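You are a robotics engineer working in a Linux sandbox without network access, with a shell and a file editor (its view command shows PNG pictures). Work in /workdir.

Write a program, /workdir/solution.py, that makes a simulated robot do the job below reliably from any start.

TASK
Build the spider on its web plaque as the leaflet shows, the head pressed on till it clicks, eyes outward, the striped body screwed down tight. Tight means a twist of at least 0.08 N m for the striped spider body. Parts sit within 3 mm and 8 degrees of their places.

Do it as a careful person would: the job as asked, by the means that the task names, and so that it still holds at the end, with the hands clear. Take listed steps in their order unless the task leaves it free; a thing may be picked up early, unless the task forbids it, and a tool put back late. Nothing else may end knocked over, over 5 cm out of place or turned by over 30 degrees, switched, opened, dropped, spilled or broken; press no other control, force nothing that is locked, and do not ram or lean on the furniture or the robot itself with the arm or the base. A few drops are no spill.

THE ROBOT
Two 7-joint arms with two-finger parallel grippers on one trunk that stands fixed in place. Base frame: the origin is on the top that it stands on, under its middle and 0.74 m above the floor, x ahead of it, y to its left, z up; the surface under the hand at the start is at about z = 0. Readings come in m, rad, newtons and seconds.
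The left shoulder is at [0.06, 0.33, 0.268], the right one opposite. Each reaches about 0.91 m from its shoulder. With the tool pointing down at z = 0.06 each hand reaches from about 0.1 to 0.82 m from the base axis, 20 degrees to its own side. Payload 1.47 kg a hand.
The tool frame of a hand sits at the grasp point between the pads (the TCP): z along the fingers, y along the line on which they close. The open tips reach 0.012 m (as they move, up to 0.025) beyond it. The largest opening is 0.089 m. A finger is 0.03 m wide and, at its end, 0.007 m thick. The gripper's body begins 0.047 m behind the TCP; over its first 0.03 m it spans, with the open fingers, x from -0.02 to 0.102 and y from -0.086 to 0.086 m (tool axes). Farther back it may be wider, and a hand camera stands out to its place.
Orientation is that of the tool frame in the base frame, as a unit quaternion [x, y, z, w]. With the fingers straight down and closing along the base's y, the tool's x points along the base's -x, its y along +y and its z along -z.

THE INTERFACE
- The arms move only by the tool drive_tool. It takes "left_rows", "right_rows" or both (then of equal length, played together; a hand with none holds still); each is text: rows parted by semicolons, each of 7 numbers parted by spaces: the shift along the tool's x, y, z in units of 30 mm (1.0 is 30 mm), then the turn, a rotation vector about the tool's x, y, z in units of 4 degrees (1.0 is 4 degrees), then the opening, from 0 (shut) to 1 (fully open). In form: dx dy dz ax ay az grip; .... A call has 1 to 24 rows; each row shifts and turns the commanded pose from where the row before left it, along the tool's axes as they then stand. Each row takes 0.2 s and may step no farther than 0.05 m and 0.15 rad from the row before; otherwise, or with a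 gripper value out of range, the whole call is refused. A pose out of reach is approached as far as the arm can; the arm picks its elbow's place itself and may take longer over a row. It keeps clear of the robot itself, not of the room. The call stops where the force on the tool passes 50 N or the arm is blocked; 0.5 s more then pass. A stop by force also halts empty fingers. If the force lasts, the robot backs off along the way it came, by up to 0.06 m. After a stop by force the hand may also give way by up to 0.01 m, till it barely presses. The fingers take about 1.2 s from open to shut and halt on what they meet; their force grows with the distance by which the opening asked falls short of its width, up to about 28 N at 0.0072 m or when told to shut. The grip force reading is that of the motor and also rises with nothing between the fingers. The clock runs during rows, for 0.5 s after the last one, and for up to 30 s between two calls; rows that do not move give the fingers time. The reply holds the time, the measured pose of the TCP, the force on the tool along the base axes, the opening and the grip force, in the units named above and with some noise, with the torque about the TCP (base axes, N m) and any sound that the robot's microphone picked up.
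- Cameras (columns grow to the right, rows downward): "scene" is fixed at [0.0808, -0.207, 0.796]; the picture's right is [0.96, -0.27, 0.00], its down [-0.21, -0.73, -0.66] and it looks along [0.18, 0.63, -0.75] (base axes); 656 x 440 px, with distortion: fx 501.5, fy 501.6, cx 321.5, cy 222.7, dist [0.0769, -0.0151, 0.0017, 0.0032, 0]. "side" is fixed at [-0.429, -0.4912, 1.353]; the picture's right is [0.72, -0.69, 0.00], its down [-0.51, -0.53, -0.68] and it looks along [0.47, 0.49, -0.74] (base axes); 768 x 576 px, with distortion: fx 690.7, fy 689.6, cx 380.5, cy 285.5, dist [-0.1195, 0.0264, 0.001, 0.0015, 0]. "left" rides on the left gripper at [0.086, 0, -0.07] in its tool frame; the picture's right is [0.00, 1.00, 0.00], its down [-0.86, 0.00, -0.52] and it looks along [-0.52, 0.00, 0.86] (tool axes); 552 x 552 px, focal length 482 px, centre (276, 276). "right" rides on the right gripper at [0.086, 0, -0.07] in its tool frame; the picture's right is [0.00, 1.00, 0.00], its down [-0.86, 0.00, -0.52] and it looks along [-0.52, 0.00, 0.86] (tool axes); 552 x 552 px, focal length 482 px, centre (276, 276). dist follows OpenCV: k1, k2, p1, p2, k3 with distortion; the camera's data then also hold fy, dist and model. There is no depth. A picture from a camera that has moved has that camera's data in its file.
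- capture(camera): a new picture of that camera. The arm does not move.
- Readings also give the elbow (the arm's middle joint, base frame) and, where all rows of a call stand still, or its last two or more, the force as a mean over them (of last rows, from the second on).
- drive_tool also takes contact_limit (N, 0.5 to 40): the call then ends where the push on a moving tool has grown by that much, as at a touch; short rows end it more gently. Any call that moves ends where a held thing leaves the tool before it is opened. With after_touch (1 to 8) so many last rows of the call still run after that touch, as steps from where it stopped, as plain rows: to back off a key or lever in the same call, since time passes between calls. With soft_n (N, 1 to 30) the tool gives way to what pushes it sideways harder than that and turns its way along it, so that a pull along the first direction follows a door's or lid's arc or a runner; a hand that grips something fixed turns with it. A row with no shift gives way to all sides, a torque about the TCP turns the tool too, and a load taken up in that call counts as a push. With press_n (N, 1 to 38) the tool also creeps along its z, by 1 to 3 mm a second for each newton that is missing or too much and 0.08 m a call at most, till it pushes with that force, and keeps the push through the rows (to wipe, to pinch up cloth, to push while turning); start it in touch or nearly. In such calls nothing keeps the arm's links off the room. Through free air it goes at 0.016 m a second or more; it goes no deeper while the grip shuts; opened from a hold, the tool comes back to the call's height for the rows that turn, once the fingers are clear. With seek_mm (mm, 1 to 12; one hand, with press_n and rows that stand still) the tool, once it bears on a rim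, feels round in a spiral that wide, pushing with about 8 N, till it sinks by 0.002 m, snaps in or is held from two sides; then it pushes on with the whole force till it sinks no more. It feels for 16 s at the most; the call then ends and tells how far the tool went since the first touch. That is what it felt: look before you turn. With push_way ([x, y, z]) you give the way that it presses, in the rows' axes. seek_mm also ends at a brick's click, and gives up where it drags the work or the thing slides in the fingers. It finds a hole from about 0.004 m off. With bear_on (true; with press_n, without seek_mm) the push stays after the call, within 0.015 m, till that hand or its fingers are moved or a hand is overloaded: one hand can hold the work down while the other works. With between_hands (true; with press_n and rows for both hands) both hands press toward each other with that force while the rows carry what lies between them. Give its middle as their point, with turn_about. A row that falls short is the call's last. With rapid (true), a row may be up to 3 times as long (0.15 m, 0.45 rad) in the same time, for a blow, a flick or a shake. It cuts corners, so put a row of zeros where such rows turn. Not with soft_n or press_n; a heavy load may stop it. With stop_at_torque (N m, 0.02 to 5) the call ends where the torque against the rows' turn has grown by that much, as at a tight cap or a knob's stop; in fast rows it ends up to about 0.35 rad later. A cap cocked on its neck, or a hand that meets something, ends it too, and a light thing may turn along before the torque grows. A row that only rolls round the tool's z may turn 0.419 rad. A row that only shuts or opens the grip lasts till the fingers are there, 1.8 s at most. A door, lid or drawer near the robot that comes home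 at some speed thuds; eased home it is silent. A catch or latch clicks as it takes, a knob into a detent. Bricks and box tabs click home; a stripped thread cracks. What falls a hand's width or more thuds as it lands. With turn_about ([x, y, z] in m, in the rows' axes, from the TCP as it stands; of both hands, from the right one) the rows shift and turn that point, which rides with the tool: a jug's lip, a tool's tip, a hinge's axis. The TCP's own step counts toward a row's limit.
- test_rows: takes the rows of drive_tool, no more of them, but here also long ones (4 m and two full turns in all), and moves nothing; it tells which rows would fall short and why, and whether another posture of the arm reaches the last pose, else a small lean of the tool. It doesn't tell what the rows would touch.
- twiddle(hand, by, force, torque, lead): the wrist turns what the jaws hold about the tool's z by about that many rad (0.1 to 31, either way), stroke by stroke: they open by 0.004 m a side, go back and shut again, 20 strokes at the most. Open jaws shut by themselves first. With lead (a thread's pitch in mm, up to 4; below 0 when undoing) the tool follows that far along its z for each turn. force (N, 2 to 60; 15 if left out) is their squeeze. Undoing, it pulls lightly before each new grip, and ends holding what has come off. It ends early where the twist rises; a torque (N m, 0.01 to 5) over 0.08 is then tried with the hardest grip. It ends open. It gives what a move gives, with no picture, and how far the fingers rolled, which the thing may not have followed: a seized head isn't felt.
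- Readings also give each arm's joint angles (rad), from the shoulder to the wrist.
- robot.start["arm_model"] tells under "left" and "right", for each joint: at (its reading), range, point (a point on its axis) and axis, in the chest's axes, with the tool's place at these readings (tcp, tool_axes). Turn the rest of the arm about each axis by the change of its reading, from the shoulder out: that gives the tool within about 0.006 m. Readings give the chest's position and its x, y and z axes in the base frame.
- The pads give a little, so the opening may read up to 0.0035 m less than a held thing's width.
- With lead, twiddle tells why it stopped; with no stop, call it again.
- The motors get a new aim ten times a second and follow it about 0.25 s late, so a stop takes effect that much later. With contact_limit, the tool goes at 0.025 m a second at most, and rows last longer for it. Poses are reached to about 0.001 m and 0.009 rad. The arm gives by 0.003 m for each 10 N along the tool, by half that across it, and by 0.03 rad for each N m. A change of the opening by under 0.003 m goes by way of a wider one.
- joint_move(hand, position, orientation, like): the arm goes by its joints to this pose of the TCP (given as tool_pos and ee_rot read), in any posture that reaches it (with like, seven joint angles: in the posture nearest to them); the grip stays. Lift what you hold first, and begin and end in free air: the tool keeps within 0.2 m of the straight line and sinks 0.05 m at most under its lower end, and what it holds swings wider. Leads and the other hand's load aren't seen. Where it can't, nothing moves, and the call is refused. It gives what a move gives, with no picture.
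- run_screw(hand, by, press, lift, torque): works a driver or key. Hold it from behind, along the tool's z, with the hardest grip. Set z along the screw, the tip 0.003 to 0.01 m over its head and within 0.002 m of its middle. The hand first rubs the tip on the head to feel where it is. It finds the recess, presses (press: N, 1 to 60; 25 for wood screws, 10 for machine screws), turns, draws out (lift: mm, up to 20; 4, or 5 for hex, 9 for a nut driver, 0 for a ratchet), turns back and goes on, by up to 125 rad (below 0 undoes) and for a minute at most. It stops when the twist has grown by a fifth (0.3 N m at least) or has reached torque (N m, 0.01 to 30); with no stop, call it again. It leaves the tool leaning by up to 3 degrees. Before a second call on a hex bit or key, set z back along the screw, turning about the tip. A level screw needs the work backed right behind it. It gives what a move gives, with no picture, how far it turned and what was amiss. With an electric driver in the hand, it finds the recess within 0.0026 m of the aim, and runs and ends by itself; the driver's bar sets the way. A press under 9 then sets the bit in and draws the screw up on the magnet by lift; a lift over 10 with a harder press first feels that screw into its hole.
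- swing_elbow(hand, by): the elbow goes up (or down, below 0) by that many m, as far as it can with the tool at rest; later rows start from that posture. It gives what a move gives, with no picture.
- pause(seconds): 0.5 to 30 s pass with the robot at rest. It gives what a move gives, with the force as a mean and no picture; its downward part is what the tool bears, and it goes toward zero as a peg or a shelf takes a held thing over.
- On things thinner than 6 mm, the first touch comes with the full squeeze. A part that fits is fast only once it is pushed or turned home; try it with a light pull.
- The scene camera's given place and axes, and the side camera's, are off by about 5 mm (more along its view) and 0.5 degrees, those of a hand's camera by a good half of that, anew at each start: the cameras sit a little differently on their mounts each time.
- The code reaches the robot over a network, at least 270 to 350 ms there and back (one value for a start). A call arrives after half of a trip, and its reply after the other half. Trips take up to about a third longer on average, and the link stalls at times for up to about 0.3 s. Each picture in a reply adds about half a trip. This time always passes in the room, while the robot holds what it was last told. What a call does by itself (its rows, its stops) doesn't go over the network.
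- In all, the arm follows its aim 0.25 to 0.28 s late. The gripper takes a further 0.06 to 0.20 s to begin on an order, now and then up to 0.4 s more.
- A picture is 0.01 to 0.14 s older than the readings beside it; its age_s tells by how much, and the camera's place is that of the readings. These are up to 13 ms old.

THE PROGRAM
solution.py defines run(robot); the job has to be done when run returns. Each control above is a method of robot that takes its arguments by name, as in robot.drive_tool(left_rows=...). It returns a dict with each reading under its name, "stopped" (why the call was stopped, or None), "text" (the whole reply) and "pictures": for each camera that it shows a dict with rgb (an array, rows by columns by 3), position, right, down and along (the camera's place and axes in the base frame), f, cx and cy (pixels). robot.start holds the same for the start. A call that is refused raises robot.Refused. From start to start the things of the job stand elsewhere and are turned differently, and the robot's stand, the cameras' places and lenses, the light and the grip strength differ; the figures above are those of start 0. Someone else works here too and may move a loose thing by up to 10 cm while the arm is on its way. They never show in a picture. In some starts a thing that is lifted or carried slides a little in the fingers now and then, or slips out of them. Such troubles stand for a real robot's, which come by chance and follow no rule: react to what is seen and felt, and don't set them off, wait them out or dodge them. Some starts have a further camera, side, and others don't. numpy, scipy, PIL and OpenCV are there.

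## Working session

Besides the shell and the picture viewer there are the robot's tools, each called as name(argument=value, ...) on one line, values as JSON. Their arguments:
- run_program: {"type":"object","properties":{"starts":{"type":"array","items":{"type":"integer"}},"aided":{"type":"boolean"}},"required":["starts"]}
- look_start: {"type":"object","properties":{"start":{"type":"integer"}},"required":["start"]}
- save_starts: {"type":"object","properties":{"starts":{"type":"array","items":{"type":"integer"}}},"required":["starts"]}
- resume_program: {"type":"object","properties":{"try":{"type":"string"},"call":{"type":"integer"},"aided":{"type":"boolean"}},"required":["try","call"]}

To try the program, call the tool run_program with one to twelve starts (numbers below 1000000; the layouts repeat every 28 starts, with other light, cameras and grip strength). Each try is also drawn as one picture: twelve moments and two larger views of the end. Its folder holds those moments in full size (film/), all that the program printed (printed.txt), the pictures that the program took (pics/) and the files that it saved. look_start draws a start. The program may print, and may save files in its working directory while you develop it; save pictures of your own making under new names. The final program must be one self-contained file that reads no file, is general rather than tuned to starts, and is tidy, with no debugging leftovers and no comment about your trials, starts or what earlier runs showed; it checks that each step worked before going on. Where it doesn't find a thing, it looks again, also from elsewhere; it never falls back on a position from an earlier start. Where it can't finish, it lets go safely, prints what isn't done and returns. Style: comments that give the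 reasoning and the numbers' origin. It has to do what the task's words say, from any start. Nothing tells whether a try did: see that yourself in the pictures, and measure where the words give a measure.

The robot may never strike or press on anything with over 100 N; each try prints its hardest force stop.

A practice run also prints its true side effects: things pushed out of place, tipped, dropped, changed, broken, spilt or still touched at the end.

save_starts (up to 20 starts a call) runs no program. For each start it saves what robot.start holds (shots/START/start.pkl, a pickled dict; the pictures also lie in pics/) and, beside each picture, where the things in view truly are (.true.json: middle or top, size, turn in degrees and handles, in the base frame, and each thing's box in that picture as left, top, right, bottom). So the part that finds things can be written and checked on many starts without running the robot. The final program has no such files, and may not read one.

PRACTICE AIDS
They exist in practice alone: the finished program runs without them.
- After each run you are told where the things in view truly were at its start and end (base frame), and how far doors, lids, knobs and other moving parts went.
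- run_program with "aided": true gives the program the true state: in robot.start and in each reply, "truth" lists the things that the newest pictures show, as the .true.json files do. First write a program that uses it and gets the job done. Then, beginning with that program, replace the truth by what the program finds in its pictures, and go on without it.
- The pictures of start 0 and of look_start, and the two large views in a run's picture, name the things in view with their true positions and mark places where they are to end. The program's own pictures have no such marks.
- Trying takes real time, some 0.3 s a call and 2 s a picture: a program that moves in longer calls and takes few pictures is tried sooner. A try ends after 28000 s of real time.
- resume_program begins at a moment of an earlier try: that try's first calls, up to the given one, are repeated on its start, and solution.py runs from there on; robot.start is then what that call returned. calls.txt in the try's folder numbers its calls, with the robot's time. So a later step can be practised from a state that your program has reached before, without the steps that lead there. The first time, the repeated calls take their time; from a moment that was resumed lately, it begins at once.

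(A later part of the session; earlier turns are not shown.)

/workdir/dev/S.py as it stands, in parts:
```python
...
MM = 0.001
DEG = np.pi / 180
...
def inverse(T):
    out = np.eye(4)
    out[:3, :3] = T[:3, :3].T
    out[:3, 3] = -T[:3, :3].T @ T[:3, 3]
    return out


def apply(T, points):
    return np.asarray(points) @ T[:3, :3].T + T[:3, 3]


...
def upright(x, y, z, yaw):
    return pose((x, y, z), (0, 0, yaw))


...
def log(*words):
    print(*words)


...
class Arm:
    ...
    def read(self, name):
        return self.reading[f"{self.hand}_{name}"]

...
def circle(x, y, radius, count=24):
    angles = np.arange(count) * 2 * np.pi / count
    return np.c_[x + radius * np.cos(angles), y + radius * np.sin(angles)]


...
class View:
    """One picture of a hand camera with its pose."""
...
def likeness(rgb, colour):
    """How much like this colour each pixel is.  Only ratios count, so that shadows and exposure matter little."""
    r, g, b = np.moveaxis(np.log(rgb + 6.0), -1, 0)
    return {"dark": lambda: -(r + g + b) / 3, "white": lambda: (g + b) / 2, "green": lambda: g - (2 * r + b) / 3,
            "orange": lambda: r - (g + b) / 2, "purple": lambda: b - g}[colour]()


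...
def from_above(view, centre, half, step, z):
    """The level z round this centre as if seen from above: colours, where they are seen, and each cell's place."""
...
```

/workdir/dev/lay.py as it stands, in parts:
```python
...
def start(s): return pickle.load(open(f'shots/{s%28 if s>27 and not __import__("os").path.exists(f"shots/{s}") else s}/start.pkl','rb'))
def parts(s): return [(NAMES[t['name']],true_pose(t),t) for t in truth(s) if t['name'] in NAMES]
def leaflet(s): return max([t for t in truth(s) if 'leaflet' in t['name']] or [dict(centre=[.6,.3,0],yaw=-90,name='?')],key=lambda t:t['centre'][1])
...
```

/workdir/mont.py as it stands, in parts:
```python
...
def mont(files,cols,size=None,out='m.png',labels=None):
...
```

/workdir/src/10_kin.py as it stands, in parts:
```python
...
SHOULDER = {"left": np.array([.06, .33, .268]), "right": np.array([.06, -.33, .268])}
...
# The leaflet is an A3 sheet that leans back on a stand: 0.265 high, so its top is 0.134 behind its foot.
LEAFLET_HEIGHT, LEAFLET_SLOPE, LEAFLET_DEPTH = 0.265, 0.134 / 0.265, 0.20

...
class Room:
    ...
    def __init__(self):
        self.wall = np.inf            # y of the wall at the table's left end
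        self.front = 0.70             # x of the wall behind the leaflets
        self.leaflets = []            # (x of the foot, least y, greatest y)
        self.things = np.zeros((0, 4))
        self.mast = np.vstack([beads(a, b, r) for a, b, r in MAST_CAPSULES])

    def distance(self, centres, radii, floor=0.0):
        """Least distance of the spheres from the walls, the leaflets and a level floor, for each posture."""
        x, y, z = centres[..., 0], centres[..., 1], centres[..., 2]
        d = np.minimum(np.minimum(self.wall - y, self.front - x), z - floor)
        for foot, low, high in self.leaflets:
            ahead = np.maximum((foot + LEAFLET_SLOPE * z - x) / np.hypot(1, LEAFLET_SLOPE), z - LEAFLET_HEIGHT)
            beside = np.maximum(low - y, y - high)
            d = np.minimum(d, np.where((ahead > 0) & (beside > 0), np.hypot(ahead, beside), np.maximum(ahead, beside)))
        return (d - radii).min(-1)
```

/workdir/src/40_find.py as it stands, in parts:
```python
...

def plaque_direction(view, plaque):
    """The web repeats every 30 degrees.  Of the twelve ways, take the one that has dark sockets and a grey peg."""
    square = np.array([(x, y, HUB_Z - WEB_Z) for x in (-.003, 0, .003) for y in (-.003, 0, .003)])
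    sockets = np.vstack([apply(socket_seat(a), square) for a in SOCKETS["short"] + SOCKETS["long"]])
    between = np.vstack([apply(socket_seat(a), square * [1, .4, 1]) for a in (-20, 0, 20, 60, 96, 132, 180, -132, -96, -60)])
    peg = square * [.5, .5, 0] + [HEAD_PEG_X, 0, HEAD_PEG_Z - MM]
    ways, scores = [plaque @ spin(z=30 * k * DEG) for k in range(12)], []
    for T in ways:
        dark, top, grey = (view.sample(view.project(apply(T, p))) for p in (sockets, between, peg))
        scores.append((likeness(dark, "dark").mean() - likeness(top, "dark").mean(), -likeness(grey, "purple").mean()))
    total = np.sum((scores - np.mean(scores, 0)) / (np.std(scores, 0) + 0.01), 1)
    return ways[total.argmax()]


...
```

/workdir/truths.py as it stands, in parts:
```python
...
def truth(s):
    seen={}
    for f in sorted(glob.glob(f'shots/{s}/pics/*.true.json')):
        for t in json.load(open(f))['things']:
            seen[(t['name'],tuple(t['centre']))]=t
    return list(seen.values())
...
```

```bash
cd /workdir && cat dev/e_common.py dev/lay.py dev/feas.py dev/show.py dev/t4.py dev/geo.py truths.py mont.py dev/build.py; ls runs; ls shots/0 shots/0/pics
```

```text
import pickle
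np.set_printoptions(precision=2,suppress=True,linewidth=170)
def look_pose(target,dist,yaw,tilt):
    C=shift(*target)@spin(z=yaw)@spin(y=-tilt)@DOWN@spin(z=np.pi/2)@shift(z=-dist)
    return C@inverse(CAMERA_MOUNT)
def six(T): return np.r_[T[:3,3]*1000,turn_of(T)/DEG]
NAMES={'short spider leg':'short','long spider leg':'long','spider head':'head','striped spider body':'body','web plaque':'plaque'}
def true_pose(t):
    k=NAMES[t['name']];x,y,_=t['centre'];T=upright(x,y,t['foot_top_z'][0],t['yaw']*DEG)
    return T@{'short':shift(-.0225),'long':shift(-.029)}.get(k,spin(z=-np.pi/2))
GRASP={'short':shift(.0242+.005,0,.0295+.018)@DOWN,'long':shift(.0302+.005,0,.0344+.018)@DOWN,'head':shift(.002,0,.030)@spin(z=np.pi)@DOWN,'body':shift(0,0,.014+.0225)@DOWN}
FLAT=[.003,.003,.0003,.003,.003,.1]
class X:
    def __init__(s,robot,wall,leaf):
        s.robot=robot;s.room=Room(); s.room.wall=wall; s.room.leaflets=[(leaf,-1,1)]
        s.L,s.R=Arm(robot,'left',s.room),Arm(robot,'right',s.room); s.L.other,s.R.other=s.R,s.L
        s.corr=np.eye(4);s.data=[];s.placed=[]
    def look(s,tag,**info):
        p=s.robot.capture(camera='left')['pictures']['left'];v=View(p,s.L.gap,s.corr);s.L.anchor(v.tool)
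        s.data.append((tag,{k:v for k,v in s.L.reading.items() if k!='pictures'},p,s.corr,info));return v
    def save(s): pickle.dump(s.data,open('data.pkl','wb'))
    def say(s,tag):
        L=s.L;r=L.reading;t=r['text'];extra=[l for l in t.split('\n') if not l.startswith(('left','right','chest','time'))]
        print('  ',tag,'t',r['time'],'pos',L.tool[:3,3]*1000,'F',L.force,'T',np.array(L.read('ft_torque')),'gap',round(L.gap*1000,1),L.read('finger_force'),str(r['stopped'])[:60],[e[:200] for e in extra if not e.startswith('stopped')])
    def calib(s,P):
        vs=[]
        for yaw,tilt in ((0,31),(-90,5),(-180,31)):
            s.L.go([(abs(d)/20,look_pose(apply(P,[0,0,.01]),.2,(yaw+d)*DEG,tilt*DEG)) for d in (0,-15,15)]);vs.append(s.look('cal'));P=find_plaque(vs[-1])[0]
        s.corr,s.P,m=calibrate(vs,P);print('cal',six(s.corr),six(s.P),m)
    def pick(s,k,T):
        L=s.L;sh=SHAPES[k];L.grip({'head':.05,'body':.08}.get(k,.035))
        print('go',L.go([(0,shift(z=.05)@T@GRASP[k])]) is not None)
        v=s.look('pre '+k,T=T);T,q=fit(sh,[v],T,FLAT,(9,6,4,2.5,2));print('pre',k,six(T),q)
        L.move(shift(z=.015)@T@GRASP[k]);v=s.look('pre2 '+k,T=T);T,q=fit(sh,[v],T,FLAT);print('pre2',k,six(T),q)
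        L.move(T@GRASP[k],step=.005,contact_limit=6);L.settle(T@GRASP[k]);s.say('down')
        L.grip(0);s.say('shut');H=inverse(L.tool)@T
        L.move(shift(z=.05)@L.aim);s.say('lifted')
        v=s.look('held '+k,H=H);H2=s.inhand(k,v,H);return H2
    def inhand(s,k,v,H):
        sh=SHAPES[k];T,q=fit(sh,[v],v.tool@H,[.002,.001,.002,.02,.1,.02 if k!='head' else .1]);H2=inverse(v.tool)@T
        c=change_between(H,H2,sh.pivot);print('inhand',c[:3]*1000,c[3:]/DEG,round(q,2),'vs nominal',six(GRASP[k]@H2));return H2
    def hover(s,k,H,seat,z):
        L=s.L;print('go',L.go([(0,shift(z=.05)@s.P@seat@inverse(H))]) is not None)
        for zz in (z+.004,z):
            aim=shift(z=zz)@s.P@seat@inverse(H);L.move(aim);L.settle(aim)
            v=s.look('hover '+k,H=H,P=s.P,seat=seat);H=s.inhand(k,v,H)
            P,q=fit(WEB,[v],s.P,[.003,.003,.001,.003,.003,.03],blockers=[(SHAPES[k],v.tool@H)]+[(SHAPES[a],s.P@b) for a,b in s.placed])
            print('plaque',six(inverse(s.P)@P),round(q,2),'part vs seat',six(inverse(P@seat)@v.tool@H));s.P=P
        aim=shift(z=z)@s.P@seat@inverse(H);L.settle(aim,.2*MM);print('settled',six(inverse(s.P@seat)@L.tool@H))
        return H
    def after(s,k,H,seat):
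        v=s.look('in '+k,H=H,P=s.P,seat=seat);H=s.inhand(k,v,H)
        P,q=fit(WEB,[v],s.P,[.003,.003,.001,.003,.003,.03],blockers=[(SHAPES[k],v.tool@H)]+[(SHAPES[a],s.P@b) for a,b in s.placed])
        print('plaque',six(inverse(s.P)@P),round(q,2),'part vs seat',six(inverse(P@seat)@v.tool@H));s.P=P;return H
    def release(s,k,seat,gap):
        L=s.L;L.grip(gap);s.say('open');s.look('open '+k,P=s.P,seat=seat);L.move(shift(z=.05)@L.aim,step=.01);s.say('up');s.placed.append((k,seat))
        v=s.look('done '+k,P=s.P,seat=seat);T,q=fit(SHAPES[k],[v],s.P@seat,[.002]*3+[.1]*3);print('done',six(inverse(s.P@seat)@T),q)
import sys;sys.path[:0]=['.','dev']
from S import *;from truths import truth;import pickle
np.set_printoptions(precision=3,suppress=True,linewidth=170)
NAMES={'short spider leg':'short','long spider leg':'long','spider head':'head','striped spider body':'body','web plaque':'plaque'}
def true_pose(t):
    k=NAMES[t['name']];x,y,_=t['centre'];T=upright(x,y,t['foot_top_z'][0],t['yaw']*DEG)
    return T@{'short':shift(-.0225),'long':shift(-.029)}.get(k,spin(z=-np.pi/2))
def start(s): return pickle.load(open(f'shots/{s%28 if s>27 and not __import__("os").path.exists(f"shots/{s}") else s}/start.pkl','rb'))
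def parts(s): return [(NAMES[t['name']],true_pose(t),t) for t in truth(s) if t['name'] in NAMES]
def leaflet(s): return max([t for t in truth(s) if 'leaflet' in t['name']] or [dict(centre=[.6,.3,0],yaw=-90,name='?')],key=lambda t:t['centre'][1])
if __name__=='__main__':
  for s in range(28):
    P=parts(s);pl=[p for p in P if p[0]=='plaque'][0];o=[p for p in P if p[0]!='plaque'];c=np.array([p[2]['centre'][:2] for p in o]);d=np.linalg.norm(c[:,None]-c,axis=2)+9*np.eye(len(c))
    lf=leaflet(s);col=np.linalg.norm(c-[.06,.33],axis=1)
    print(s,len(o),'plq',pl[2]['centre'][:2],round(heading(pl[1])/DEG),'r',np.linalg.norm(np.array(pl[2]['centre'][:2])-[.06,.33]).round(2),'leaf',lf['centre'][:2],lf['yaw'],lf['name'][:-7],'sep',d.min().round(3),'toplq',np.linalg.norm(c-pl[2]['centre'][:2],axis=1).min().round(3),'col',[(o[i][0][0],float(col[i].round(2))) for i in np.argsort(col) if col[i]<.2],'xy',c.min(0),c.max(0),[(p[0],p[2]['foot_top_z'][0],p[2]['tilt']) for p in o if p[2]['foot_top_z'][0]>0 or p[2]['tilt']])
from lay import *
import time
class Rb:
    def __init__(s,st): s.start=dict(st)
def arms(s):
    st=start(s);rb=Rb(st);room=Room();L,R=Arm(rb,'left',room),Arm(rb,'right',room);L.other,R.other=R,L
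    R.reading=dict(st);R.reading['right_joint angles']=[0,-.3,0,2.3,0,1.1,0];return L,R,room
if __name__=='__main__':
    L,R,room=arms(0);room.wall=.62
    for z in (.06,.11):
      print('z',z)
      for r in (.1,.12,.14,.16,.18,.2,.22,.24,.26):
        row=[]
        for yaw in range(0,360,30):
            q=L.chain.postures(shift(.06+r,.33,z)@spin(z=yaw*DEG)@DOWN);ok=(L.slack(q,gap=.03,margin=.003)>=0)&(joint_room(q)>.1) if len(q) else np.zeros(0,bool)
            a=q[ok&(q[:,5]>.2)] if len(q) else q;b=q[ok&(q[:,5]<-.2)] if len(q) else q
            row.append(f'{len(a):3d}/{len(b):3d}')
        print(r,' '.join(row))
    for r in (.14,.18,.21):
        q=L.chain.postures(shift(.06+r,.33,.06)@DOWN);q=q[(L.slack(q,gap=.03,margin=.003)>=0)&(joint_room(q)>.1)];print(r,q[np.argsort(L.effort(q))[:40:8]].round(2))
from geo import *
import sys,glob
def load(n): return pickle.load(open(glob.glob(f'runs/{int(n):03d}_*/data.pkl')[0],'rb'))
def vw(d): return View(d[2],d[1]['left_finger_gap'],d[3])
def im(d,g=.6): return (255*(d[2]['rgb'][::-1,::-1,::-1]/255.)**g).astype(np.uint8)
if __name__=='__main__':
    E=load(sys.argv[1]);ids=[int(a) for a in sys.argv[2:]] or range(len(E));n=len(ids);c=min(n,6 if n>12 else 4 if n>6 else 3);s=min(1600//c,552)
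    mont([im(E[i]) for i in ids],c,(s,s),'pics/v1.png',labels=[f'{i} {E[i][0]}' for i in ids])
from lay import *
import time
t0=time.time();pos=[];neg=[];miss=[]
for s in range(28):
    v=View(start(s)['pictures']['left'],.089);P=parts(s)
    for k in SHAPES:
        tr=[(apply(T,SHAPES[k].pivot),T) for kk,T,_ in P if kk==k];hit=set()
        for c in spots_of(k,v):
            f=fit_standing(k,[v],c);T,q=f[0];d=[np.linalg.norm((apply(T,SHAPES[k].pivot)-a)[:2]) for a,_ in tr]
            if d and min(d)<.015:
                i=int(np.argmin(d));hit.add(i);pos.append((k,s,round(q,2),round(f[-1][1],2),round(min(d)*1000),round(wrap(heading(T)-heading(tr[i][1]))/DEG) if k!='body' else 0))
            else: neg.append((round(q,2),k,s,c[:2].round(2).tolist()))
        miss+=[(k,s,v.project(a).round().tolist()) for i,(a,_) in enumerate(tr) if i not in hit and v.shows(v.project(a),15)]
print(time.time()-t0,len(pos),len(neg));print('miss',miss);print('neg',sorted(neg)[::-1][:25]);print('neg on table',[n for n in sorted(neg)[::-1] if n[3][0]<.5][:12])
for k in SHAPES: print(k,np.percentile([p[2] for p in pos if p[0]==k],[0,10,50,100]),'bad',[p[1:] for p in pos if p[0]==k and (p[2]<.55 or abs(p[5])>8)])
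import sys;sys.path[:0]=['.','dev']
from S import *; import pickle,time
from mont import *
np.set_printoptions(precision=2,suppress=True,linewidth=150)
D=pickle.load(open('runs/007_start0/data.pkl','rb'))
def camT(p):
    T=np.eye(4);T[:3,:3]=Rotation.from_matrix(np.c_[p['right'],p['down'],p['along']]).as_matrix();T[:3,3]=p['position'];return T
def toolT(d,h='left'): return pose(d[h+'_tool_pos'],Rotation.from_quat(d[h+'_ee_rot']).as_rotvec())
def proj(C,P,f=482):
    x=apply(inverse(C),P);return x[...,:2]/x[...,2:]*f+275.5
def samp(img,uv):
    return ndimage.map_coordinates(img,[uv[...,1],uv[...,0]],order=1,mode='nearest')
def rect(img,C,T,half,res,axes=(0,1)):
    g=np.arange(-half,half,res)+res/2;P=np.zeros((len(g),len(g),3));P[...,axes[0]]=g[None];P[...,axes[1]]=g[::-1,None]
    uv=proj(C,apply(T,P)).astype(np.float32);return cv2.remap(img,uv[...,0],uv[...,1],cv2.INTER_CUBIC)
import os
X7=pickle.load(open('dev/cal7cam.pkl','rb'))
def Cof(i): return camT(D[i][2])@pose(X7[4:7],X7[7:10])
def img(i,g=.6): return (255*(D[i][2]['rgb'][...,::-1]/255.)**g).astype(np.uint8)
def grid(im,half,res,step=.005,off=(0,0)):
    im=im.copy();n=im.shape[0]
    for k in range(-30,31):
        for j in range(-30,31):
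            u=int(round((k*step-off[0]+half)/res-.5));v=int(round((half-(j*step-off[1]))/res-.5))
            if 0<=u<n and 0<=v<n: cv2.circle(im,(u,v),3 if k==0 or j==0 else 1,(0,255,255) if k%2==0 and j%2==0 else (0,0,255),-1)
    return im
CORR7=pose(X7[4:7],X7[7:10])
def V(i): return View(D[i][2],D[i][1]['left_finger_gap'],CORR7)
def draw(view,items,half=None,centre=None,scale=2,g=.5,reach=2):
    im=(255*(np.clip(view.rgb[...,::-1],0,255)/255.)**g).astype(np.uint8)
    im=cv2.resize(im,None,fx=scale,fy=scale,interpolation=cv2.INTER_CUBIC)
    for sh,T in items:
        p,n,at,w=matches(sh,view,T,reach);uv=view.project(apply(T,p));d=np.abs(np.sum((uv-at)*n,1))
        for u,dd,ww in zip(uv,d,w): cv2.circle(im,tuple(np.round(((u+.5)*scale-.5)*8).astype(int)),8,(0,255,0) if dd<1 and ww>0 else (0,0,255),-1,cv2.LINE_AA,3)
    if half:
        c=view.project(apply(items[0][1],items[0][0].corners.mean(0)) if centre is None else centre)
        im=cv2.getRectSubPix(im,(2*half*scale,2*half*scale),tuple(map(float,c*scale)))
    return im[::-1,::-1]
def bundle(make,g,T,views,free=(0,1,5),its=(5,3,2,2),sig=.0003):
    """fit shape parameters g (mm), pose, and a small shift per view, by finite differences of the silhouette support"""
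    g=np.array(g,float);off=np.zeros((len(views),3))
    for reach in its:
        sh=make(g);obs=[]
        for v,o in zip(views,off):
            Tv=shift(*o)@T;p,n,at,w=matches(sh,v,Tv,reach)
            # tie each point to its two nearest collinear corners
            idx=[];cs=sh.corners;uvc=v.project(apply(Tv,cs));E=[];b=0
            for s in sh.solids:
                r=cv2.convexHull(uvc[b:b+len(s.corners)].astype(np.float32),returnPoints=False).ravel()+b;E+=list(zip(r,np.roll(r,-1)));b+=len(s.corners)
            E=np.array(E);A,B=cs[E[:,0]],cs[E[:,1]];t=np.clip(np.einsum('nej,ej->ne',p[:,None]-A,B-A)/np.maximum(np.sum((B-A)**2,1),1e-14),0,1)
            k=np.linalg.norm(A+t[...,None]*(B-A)-p[:,None],axis=2).argmin(1);obs.append((E[k],t[np.arange(len(k)),k][:,None],n,at,w))
        c0=sh.corners;dC=np.array([make(g+.01*e).corners-c0 for e in np.eye(len(g))])/.01
        def res(x):
            cs=c0+np.tensordot(x[:len(g)],dC,1);ch=np.zeros(6);ch[list(free)]=x[len(g):len(g)+len(free)]*1e-3;o=x[len(g)+len(free):-1].reshape(-1,3)*1e-3
            return np.concatenate([np.sqrt(w)*(np.sum((v.project(apply(shift(*oo)@T@pose(ch[:3],ch[3:]),cs[e[:,0]]*(1-t)+cs[e[:,1]]*t))-at)*n,1)+x[-1]) for v,oo,(e,t,n,at,w) in zip(views,o,obs)]+[o.ravel()/sig,x[:len(g)]*.3,x[-1:]*300])
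        r=least_squares(res,np.r_[np.zeros(len(g)+len(free)),off.ravel()*1e3,0],loss='soft_l1',f_scale=.3,max_nfev=12);x=r.x
        g=g+x[:len(g)];ch=np.zeros(6);ch[list(free)]=x[len(g):len(g)+len(free)]*1e-3;T=T@pose(ch[:3],ch[3:]);off=x[len(g)+len(free):-1].reshape(-1,3)*1e-3
    print('g',g,'bias',x[-1].round(2),'med',np.median(abs(r.fun)).round(2),'T',T[:3,3]*1000,heading(T)/DEG,'off',np.abs(off).mean(0)*1000)
    return g,T,off
import json,glob,pickle,sys
def truth(s):
    seen={}
    for f in sorted(glob.glob(f'shots/{s}/pics/*.true.json')):
        for t in json.load(open(f))['things']:
            seen[(t['name'],tuple(t['centre']))]=t
    return list(seen.values())
if __name__=='__main__':
  for s in range(28):
    d=pickle.load(open(f'shots/{s}/start.pkl','rb'))
    print('== ',s,list(d['pictures']),d['left_tool_pos'],d['right_tool_pos'],d['pictures']['scene']['position'])
    for t in sorted(truth(s),key=lambda t:t['name']):
        if 'spider' in t['name'] or 'holder' in t['name'] or 'plaque' in t['name']:
            print('   ',t['name'],t['centre'],t['size'] if s<2 else '',t['yaw'],t['tilt'],t['foot_top_z'],{k:v for k,v in t.items() if k not in('name','centre','size','yaw','tilt','foot_top_z','box')} or '')
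import sys,cv2,numpy as np
def mont(files,cols,size=None,out='m.png',labels=None):
    ims=[cv2.imread(f) if isinstance(f,str) else f for f in files]
    if size is None: size=(ims[0].shape[1],ims[0].shape[0])
    ims=[cv2.resize(i,size,interpolation=cv2.INTER_AREA if i.shape[1]>size[0] else cv2.INTER_CUBIC) for i in ims]
    if labels:
        for i,l in zip(ims,labels): cv2.putText(i,str(l),(4,16),0,0.55,(0,255,255),1,cv2.LINE_AA)
    while len(ims)%cols: ims.append(np.zeros_like(ims[0]))
    cv2.imwrite(out,np.vstack([np.hstack(ims[i:i+cols]) for i in range(0,len(ims),cols)]))
import sys,glob
def build(extra=(),out='solution.py',upto='99'):
    fs=[f for f in sorted(glob.glob('/workdir/src/*.py')) if f.split('/')[-1][:2]<=upto]
    open(out,'w').write(''.join(open(f).read() for f in fs+list(extra)))
if __name__=='__main__':
    a=sys.argv[1:]; upto='99'
    if a and a[0].isdigit(): upto=a.pop(0)
    build(a,'/workdir/solution.py',upto); build([],'/workdir/dev/S.py')
002_start1
004_start0
005_start0
006_start0
007_start0
008_start0
009_start0
010_start0
011_start0
012_start0
013_start0
shots/0:
pics
start.pkl

shots/0/pics:
000_left.json
000_left.png
000_left.true.json
000_right.json
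000_right.png
000_right.true.json
000_scene.json
000_scene.png
000_scene.true.json
000_side.json
000_side.png
000_side.true.json
```

View /workdir/start0/pics/000_scene.png

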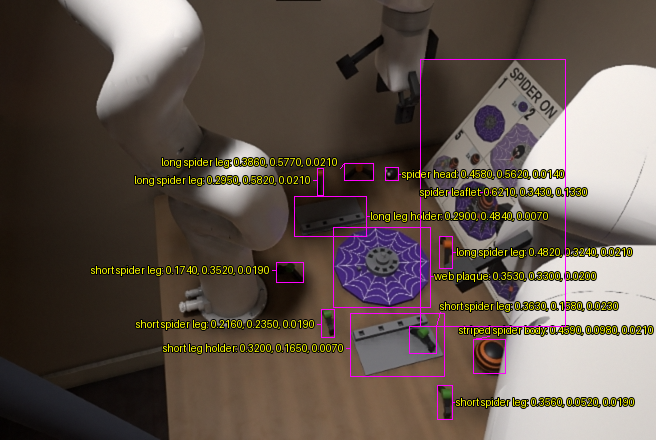

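View /workdir/start0/pics/000_left.png

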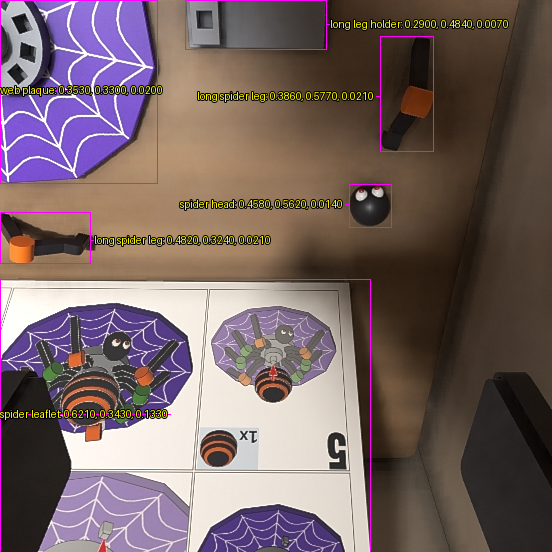

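```bash
cd /workdir && cat > dev/w1.py <<'E'
from lay import *
from mont import *
ims=[]
for s in range(28):
    st=start(s);v=View(st['pictures']['left'],.089);y0=st['left_tool_pos'][1]
    rgb,seen,pl=from_above(v,(.55,y0),.3,.002,0)
    im=(255*(np.clip(rgb,0,255)/255)**.6*np.where(seen,1,0)[...,None]).astype(np.uint8)[...,::-1].transpose(1,0,2)[::-1,::-1].copy()
    lf=leaflet(s);T=upright(*lf['centre'][:2],0,(lf['yaw']+90)*DEG)
    for p in apply(T,[(-.0965,.21,0),(-.0965,-.21,0),(-.0965,0,0)]): cv2.circle(im,(int(150-(p[1]-y0)/.002),int(150-(p[0]-.55)/.002)),3,(0,0,255),-1)
    ims.append(im);print(s,np.round(st['left_tool_pos'],3),np.round(st['right_tool_pos'],3),lf['centre'],lf['yaw'],lf['name'],[ (t['name'][:8],t['centre'][:2],t['yaw']) for t in truth(s) if 'leaflet' in t['name'] and t!=lf])
mont(ims,7,(280,280),'pics/v1.png',labels=range(28))
E
python3 dev/w1.py
```

```text
0 [0.408 0.494 0.264] [0.389 0.042 0.307] [0.621, 0.343, 0.133] -90.0 spider leaflet []
1 [0.305 0.43  0.333] [0.387 0.058 0.335] [0.6, 0.3, 0] -90 ? []
2 [0.375 0.526 0.32 ] [0.385 0.072 0.338] [0.604, 0.376, 0.133] -94.0 spider leaflet []
3 [0.392 0.506 0.32 ] [0.456 0.079 0.254] [0.613, 0.323, 0.133] -89.0 spider leaflet []
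4 [0.378 0.402 0.295] [ 0.494 -0.003  0.284] [0.62, 0.292, 0.133] -88.0 spider leaflet []
5 [0.359 0.445 0.323] [0.458 0.07  0.254] [0.625, 0.251, 0.133] -90.0 spider leaflet []
6 [0.404 0.497 0.292] [0.462 0.03  0.298] [0.61, 0.338, 0.133] -88.0 spider leaflet []
7 [0.391 0.423 0.316] [0.388 0.056 0.299] [0.6, 0.3, 0] -90 ? []
8 [0.069 0.73  0.34 ] [0.462 0.017 0.258] [0.609, -0.11, 0.133] -90.0 skeleton leaflet []
9 [0.426 0.493 0.31 ] [0.499 0.006 0.261] [0.6, 0.3, 0] -90 ? []
10 [0.34  0.412 0.346] [0.462 0.015 0.295] [0.624, 0.225, 0.133] -89.0 spider leaflet []
11 [0.343 0.494 0.277] [0.462 0.03  0.285] [0.615, 0.412, 0.133] -89.0 spider leaflet []
12 [0.153 0.609 0.346] [0.462 0.019 0.269] [0.559, -0.26, 0.133] -90.0 skeleton leaflet []
13 [0.066 0.624 0.346] [0.462 0.027 0.32 ] [0.609, -0.21, 0.133] -90.0 skeleton leaflet []
14 [0.335 0.372 0.347] [0.462 0.023 0.317] [0.623, 0.258, 0.133] -90.0 spider leaflet []
15 [0.387 0.411 0.341] [0.387 0.058 0.324] [0.565, 0.319, 0.133] -91.0 spider leaflet []
16 [0.293 0.424 0.288] [0.387 0.061 0.319] [0.617, 0.226, 0.133] -90.0 spider leaflet []
17 [0.068 0.73  0.278] [0.463 0.001 0.306] [0.509, -0.11, 0.133] -90.0 skeleton leaflet []
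18 [0.261 0.382 0.3  ] [0.46  0.046 0.263] [0.597, 0.165, 0.133] -89.0 spider leaflet []
19 [0.066 0.624 0.308] [0.462 0.022 0.274] [0.559, -0.16, 0.133] -90.0 skeleton leaflet []
20 [0.266 0.379 0.318] [0.462 0.028 0.33 ] [0.609, 0.24, 0.133] -90.0 spider leaflet []
21 [0.364 0.39  0.346] [0.39  0.04  0.289] [0.617, 0.202, 0.133] -89.0 spider leaflet []
22 [0.371 0.384 0.321] [ 0.49  -0.051  0.267] [0.6, 0.3, 0] -90 ? []
23 [0.066 0.624 0.306] [0.462 0.031 0.283] [0.609, -0.16, 0.133] -90.0 skeleton leaflet []
24 [0.42  0.484 0.277] [0.462 0.032 0.313] [0.606, 0.322, 0.133] -88.0 spider leaflet []
25 [0.361 0.458 0.346] [0.547 0.022 0.24 ] [0.609, -0.21, 0.133] -90.0 skeleton leaflet []
26 [0.293 0.358 0.271] [0.463 0.001 0.344] [0.556, 0.162, 0.133] -88.0 spider leaflet []
27 [0.066 0.624 0.327] [ 0.463 -0.     0.335] [0.609, -0.21, 0.133] -90.0 skeleton leaflet []
```

View /workdir/pics/v1.png

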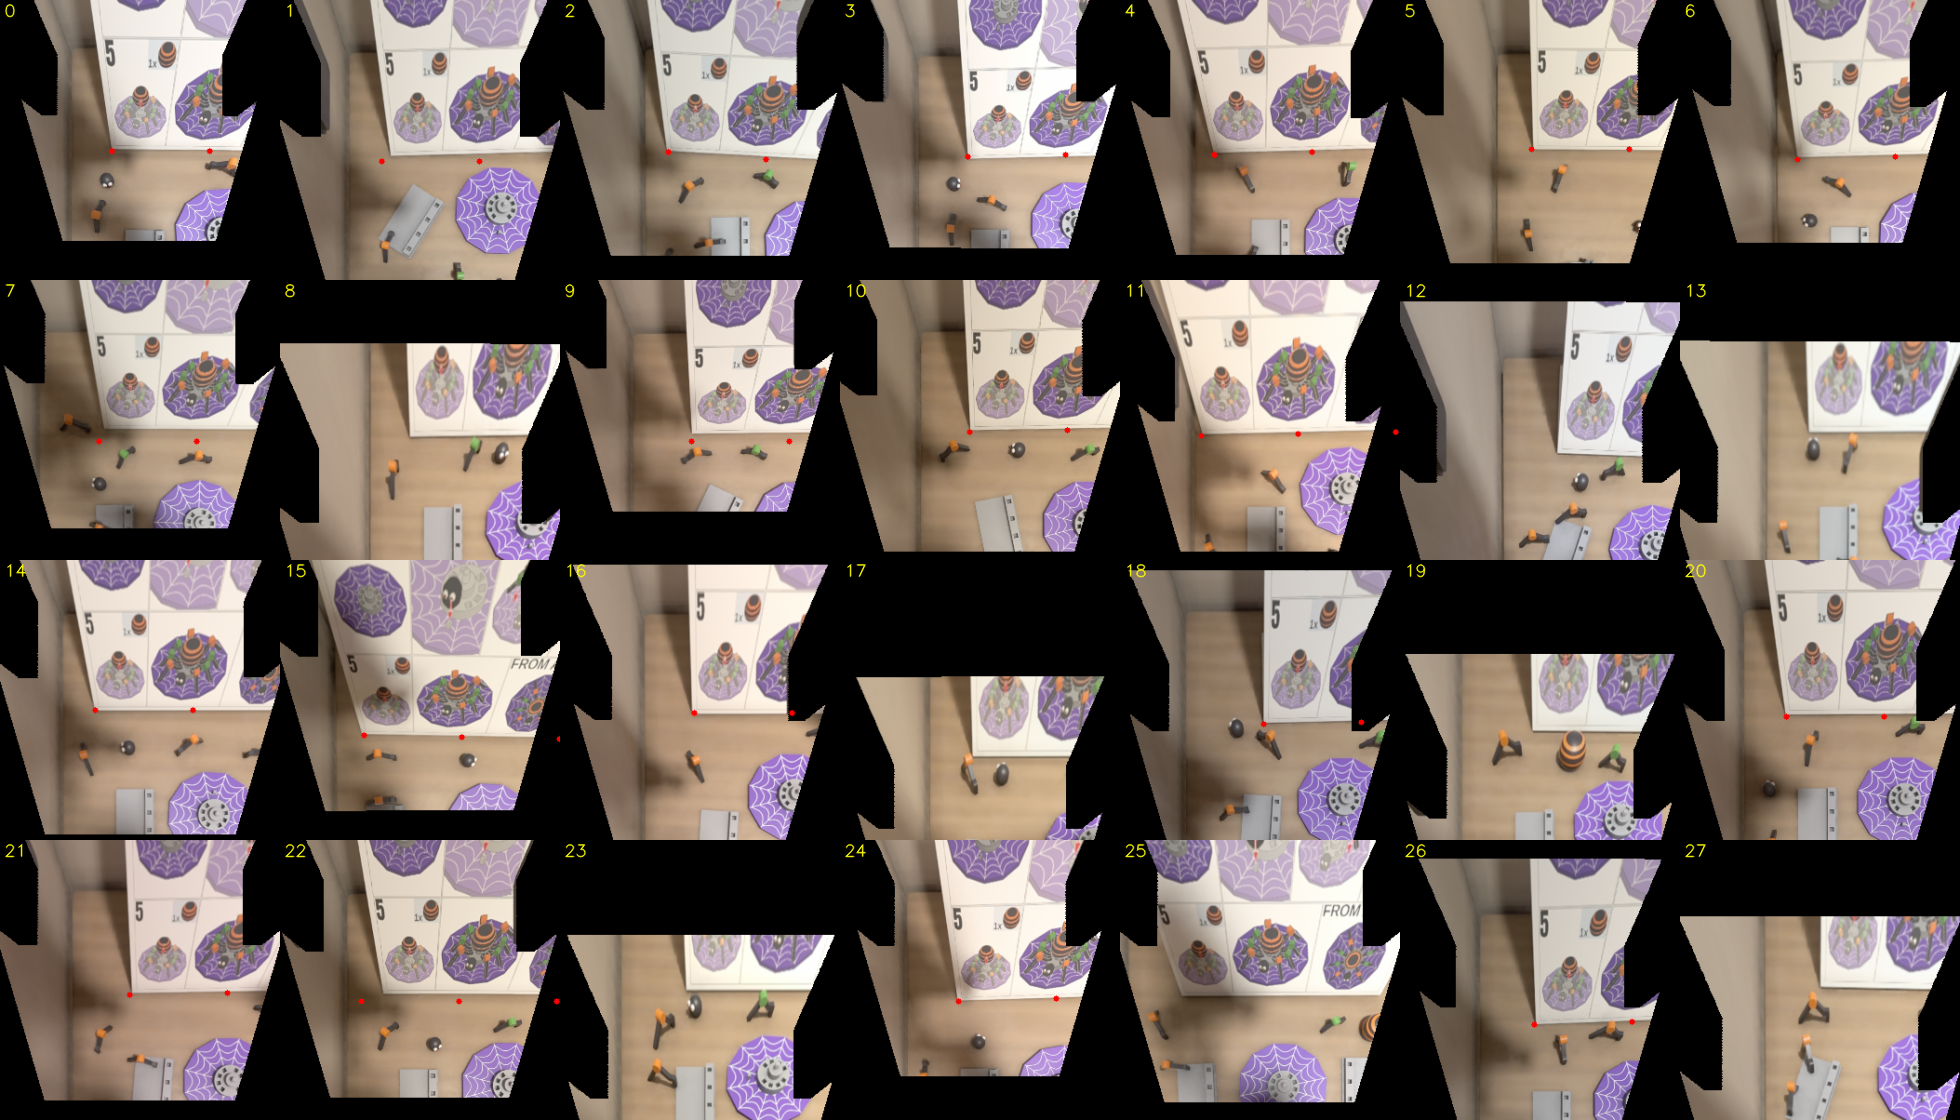

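```bash
cd /workdir && python3 - <<'E'
import re
p='src/10_kin.py';s=open(p).read()
s=s.replace('''LEAFLET_HEIGHT, LEAFLET_SLOPE, LEAFLET_DEPTH = 0.265, 0.134 / 0.265, 0.20''','''LEAFLET_WIDTH, LEAFLET_HEIGHT, LEAFLET_SLOPE = 0.42, 0.265, 0.134 / 0.265''')
s=s.replace('''self.leaflets = []            # (x of the foot, least y, greatest y)''','''self.leaflets = []            # poses: the middle of the lower edge, with x pointing behind the sheet''')
old=s[s.index("        for foot, low, high in self.leaflets:"):s.index("            d = np.minimum(d, np.where((ahead")]
s=s.replace(old,'''        for leaflet in self.leaflets:
            x, y, z = np.moveaxis(apply(inverse(leaflet), centres), -1, 0)
            ahead = np.maximum((LEAFLET_SLOPE * z - x) / np.hypot(1, LEAFLET_SLOPE), z - LEAFLET_HEIGHT)
            beside = np.abs(y) - LEAFLET_WIDTH / 2
''')
s+='''
    def hides(self, eye, point):
        """Whether a wall or a leaflet stands between the eye and this point: the leaflets show parts, too."""
        return self.distance(np.linspace(eye, point, 40), 0.0, -1.0) < 0
'''
open(p,'w').write(s)
p='src/40_find.py';s=open(p).read()
s=s.replace('''def plaque_direction(''','''def table_steps(views, axis, measure):
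    """Over the table top in cells of 4 mm: how well the colours 6 mm before and after each cell show a given step."""
    total, count = 0, 0
    for view in views:
        rgb, seen, places = from_above(view, (0.4, 0.3), 0.8, 4 * MM, 0.0)
        before, after = (np.mean([np.roll(rgb, s * k, 1 - axis) for k in (1, 2)], 0) for s in (1, -1))
        seen = ndimage.minimum_filter(seen & (np.linalg.norm(places - view.eye, axis=2) < 0.75), 5)
        total, count = total + np.clip(measure(before, after), 0, 1) * seen, count + seen
    return total / np.maximum(count, 1), count > 0, places


def find_wall(views):
    """The y of the wall at the table's left end, where the wood gives way to something greyer; or None."""
    step, seen, places = table_steps(views, 1, lambda a, b: (likeness(a, "orange") - likeness(b, "orange")) / 0.1)
    on_table = seen & (places[..., 0] > 0) & (places[..., 0] < 0.68) & (places[..., 1] > SHOULDER["left"][1] + 0.1)
    length = on_table.sum(1)
    score = ndimage.gaussian_filter1d((step * on_table).sum(1) / (length + 10), 1.0)
    log("wall", places[score.argmax(), 0, 1], score.max(), np.sort(np.where(np.abs(np.arange(len(score)) - score.argmax()) > 6, score, 0))[-1])
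    return places[score.argmax(), 0, 1] if score.max() > 0.35 else None


def find_leaflets(views):
    """Poses of the leaflets: their lower edges are lines of their width along which the wood gives way to paper."""
    step, seen, places = table_steps(views, 0, lambda a, b: np.minimum(
        (likeness(a, "orange") - likeness(b, "orange")) / 0.15, (likeness(b, "white") - likeness(a, "white")) / 0.25))
    votes = np.where(seen, step - 0.35, 0).astype(np.float32)
    half = round(LEAFLET_WIDTH / 2 / (4 * MM))
    across, along = np.meshgrid(np.arange(-10, 11), np.arange(-half, half + 1))
    turns = np.arange(-8, 8.1, 1) * DEG
    lines = [np.maximum(1 - np.abs(across + along * np.tan(a)), 0).astype(np.float32) for a in turns]
    score = np.array([cv2.filter2D(votes, -1, line, borderType=cv2.BORDER_CONSTANT) for line in lines])
    score *= (places[..., 0] > 0.3) & (places[..., 0] < 0.68)
    found = []
    while score.max() > 12:
        a, j, i = np.unravel_index(score.argmax(), score.shape)
        found.append(upright(*places[j, i], turns[a]))
        log("leaflet", places[j, i], turns[a] / DEG, score.max())
        score[:, max(j - 2 * half + 8, 0):j + 2 * half - 8] = 0
    return found


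def plaque_direction(''')
open(p,'w').write(s)
E
python3 dev/build.py
cat > dev/w2.py <<'E'
from lay import *
import time
for s in range(28):
    st=start(s);vs=[View(st['pictures'][h],.089) for h in ('left','right')];t=time.time()
    print('--',s,[(round(t['centre'][0]-.0965,3),t['centre'][1],t['yaw']+90) for t in truth(s) if 'leaflet' in t['name']],'maxy',max(p[2]['centre'][1] for p in parts(s)))
    find_wall(vs[:1]);find_leaflets(vs)
print(time.time()-t)
E
python3 dev/w2.py | awk '{printf "%s%s", (/^--/?"\n":" | "), $0}' | sed -E 's/([0-9]\.[0-9]{3})[0-9]+/\1/g'
```

```text
-- 0 [(0.524, 0.343, 0.0)] maxy 0.582 | wall 0.644 0.790 0.200 | leaflet [0.528 0.344 0.   ] -1.0 66.95 | leaflet [ 0.524 -0.312  0.   ] 4.0 14.807
-- 1 [] maxy 0.525 | wall 0.584 0.784 0.218 | leaflet [0.52  0.292 0.   ] 2.0 66.238
-- 2 [(0.507, 0.376, -4.0)] maxy 0.59 | wall 0.648 0.716 0.170 | leaflet [0.512 0.384 0.   ] -4.0 68.136 | leaflet [ 0.528 -0.316  0.   ] 5.0 12.146
-- 3 [(0.516, 0.323, 1.0)] maxy 0.565 | wall 0.640 0.721 0.259 | leaflet [0.516 0.32  0.   ] 3.0 66.819
-- 4 [(0.523, 0.292, 2.0)] maxy 0.487 | wall 0.544 0.731 0.130 | leaflet [0.528 0.292 0.   ] 2.0 68.247
-- 5 [(0.528, 0.251, 0.0)] maxy 0.469 | wall 0.540 0.738 0.196 | leaflet [0.528 0.248 0.   ] -1.0 68.25
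-- 6 [(0.513, 0.338, 2.0)] maxy 0.517 | wall 0.592 0.728 0.141 | leaflet [0.516 0.336 0.   ] 0.0 63.05
-- 7 [] maxy 0.562 | wall 0.640 0.779 0.202 | leaflet [0.528 0.288 0.   ] 0.0 68.25
-- 8 [(0.512, -0.11, 0.0)] maxy 0.786 | wall 0.840 0.665 0.332 | leaflet [ 0.52  -0.108  0.   ] 0.0 44.85 | leaflet [0.516 0.544 0.   ] 0.0 37.160
-- 9 [] maxy 0.576 | wall 0.640 0.773 0.152 | leaflet [0.52 0.3  0.  ] 0.0 55.899
-- 10 [(0.527, 0.225, 1.0)] maxy 0.465 | wall 0.544 0.731 0.145 | leaflet [0.528 0.224 0.   ] 0.0 68.25
-- 11 [(0.518, 0.412, 1.0)] maxy 0.596 | wall 0.640 0.514 0.367 | leaflet [0.524 0.42  0.   ] 1.0 62.567
-- 12 [(0.463, -0.26, 0.0)] maxy 0.624 | wall 0.692 0.810 0.284 | leaflet [0.472 0.36  0.   ] -2.0 30.894 | leaflet [ 0.472 -0.256  0.   ] 2.0 18.578
-- 13 [(0.512, -0.21, 0.0)] maxy 0.697 | wall 0.740 0.621 0.283 | leaflet [0.524 0.44  0.   ] 0.0 42.949 | leaflet [ 0.512 -0.208  0.   ] -1.0 31.199
-- 14 [(0.526, 0.258, 0.0)] maxy 0.484 | wall 0.540 0.771 0.135 | leaflet [0.528 0.26  0.   ] 0.0 67.297
-- 15 [(0.468, 0.319, -1.0)] maxy 0.492 | wall 0.592 0.727 0.168 | leaflet [0.472 0.328 0.   ] -2.0 66.262
-- 16 [(0.52, 0.226, 0.0)] maxy 0.465 | wall 0.544 0.772 0.118 | leaflet [0.52  0.232 0.   ] 0.0 61.324
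-- 17 [(0.412, -0.11, 0.0)] maxy 0.757 | wall 0.840 0.798 0.305 | leaflet [ 0.412 -0.104  0.   ] -1.0 46.716 | leaflet [0.432 0.556 0.   ] 2.0 32.588
-- 18 [(0.5, 0.165, 1.0)] maxy 0.436 | wall 0.544 0.837 0.181 | leaflet [0.504 0.164 0.   ] 2.0 68.225
-- 19 [(0.463, -0.16, 0.0)] maxy 0.739 | wall 0.792 0.863 0.278 | leaflet [ 0.468 -0.156  0.   ] 0.0 34.513 | leaflet [0.484 0.428 0.   ] 0.0 33.196
-- 20 [(0.512, 0.24, 0.0)] maxy 0.482 | wall 0.544 0.828 0.180 | leaflet [0.516 0.244 0.   ] 0.0 68.25
-- 21 [(0.52, 0.202, 1.0)] maxy 0.47 | wall 0.536 0.724 0.135 | leaflet [0.524 0.196 0.   ] 2.0 57.265
-- 22 [] maxy 0.45 | wall 0.544 0.767 0.157 | leaflet [0.52  0.252 0.   ] -1.0 67.6
-- 23 [(0.512, -0.16, 0.0)] maxy 0.703 | wall 0.796 0.788 0.256 | leaflet [0.532 0.444 0.   ] 0.0 38.449 | leaflet [ 0.512 -0.16   0.   ] -1.0 35.75
-- 24 [(0.509, 0.322, 2.0)] maxy 0.592 | wall 0.644 0.777 0.153 | leaflet [0.508 0.32  0.   ] 0.0 63.05 | leaflet [ 0.504 -0.316  0.   ] -2.0 12.349
-- 25 [(0.512, -0.21, 0.0)] maxy 0.667 | wall 0.740 0.444 0.223 | leaflet [0.512 0.408 0.   ] 0.0 68.25 | leaflet [ 0.508 -0.208  0.   ] -1.0 22.099
-- 26 [(0.46, 0.162, 2.0)] maxy 0.315 | wall 0.488 0.770 0.086 | leaflet [0.46  0.156 0.   ] 2.0 68.221
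-- 27 [(0.512, -0.21, 0.0)] maxy 0.678 | wall 0.744 0.759 0.184 | leaflet [ 0.516 -0.208  0.   ] 0.0 37.05 | leaflet [0.528 0.424 0.   ] -3.0 35.439 | 0.428
```

```bash
cd /workdir
python3 - <<'E'
import glob
from mont import *
fs=[f for s in (8,17,19,23,26,18,13,27,12) for f in glob.glob(f'shots/{s}/pics/000_side.png')]
print(fs)
ims=[(255*(cv2.imread(f)/255.)**.6).astype(np.uint8) for f in fs[:4]]
mont(ims,2,(640,480),'pics/v1.png',labels=fs)
E
```

```text
['shots/8/pics/000_side.png', 'shots/17/pics/000_side.png', 'shots/19/pics/000_side.png', 'shots/23/pics/000_side.png', 'shots/26/pics/000_side.png', 'shots/18/pics/000_side.png', 'shots/13/pics/000_side.png', 'shots/27/pics/000_side.png', 'shots/12/pics/000_side.png']
```

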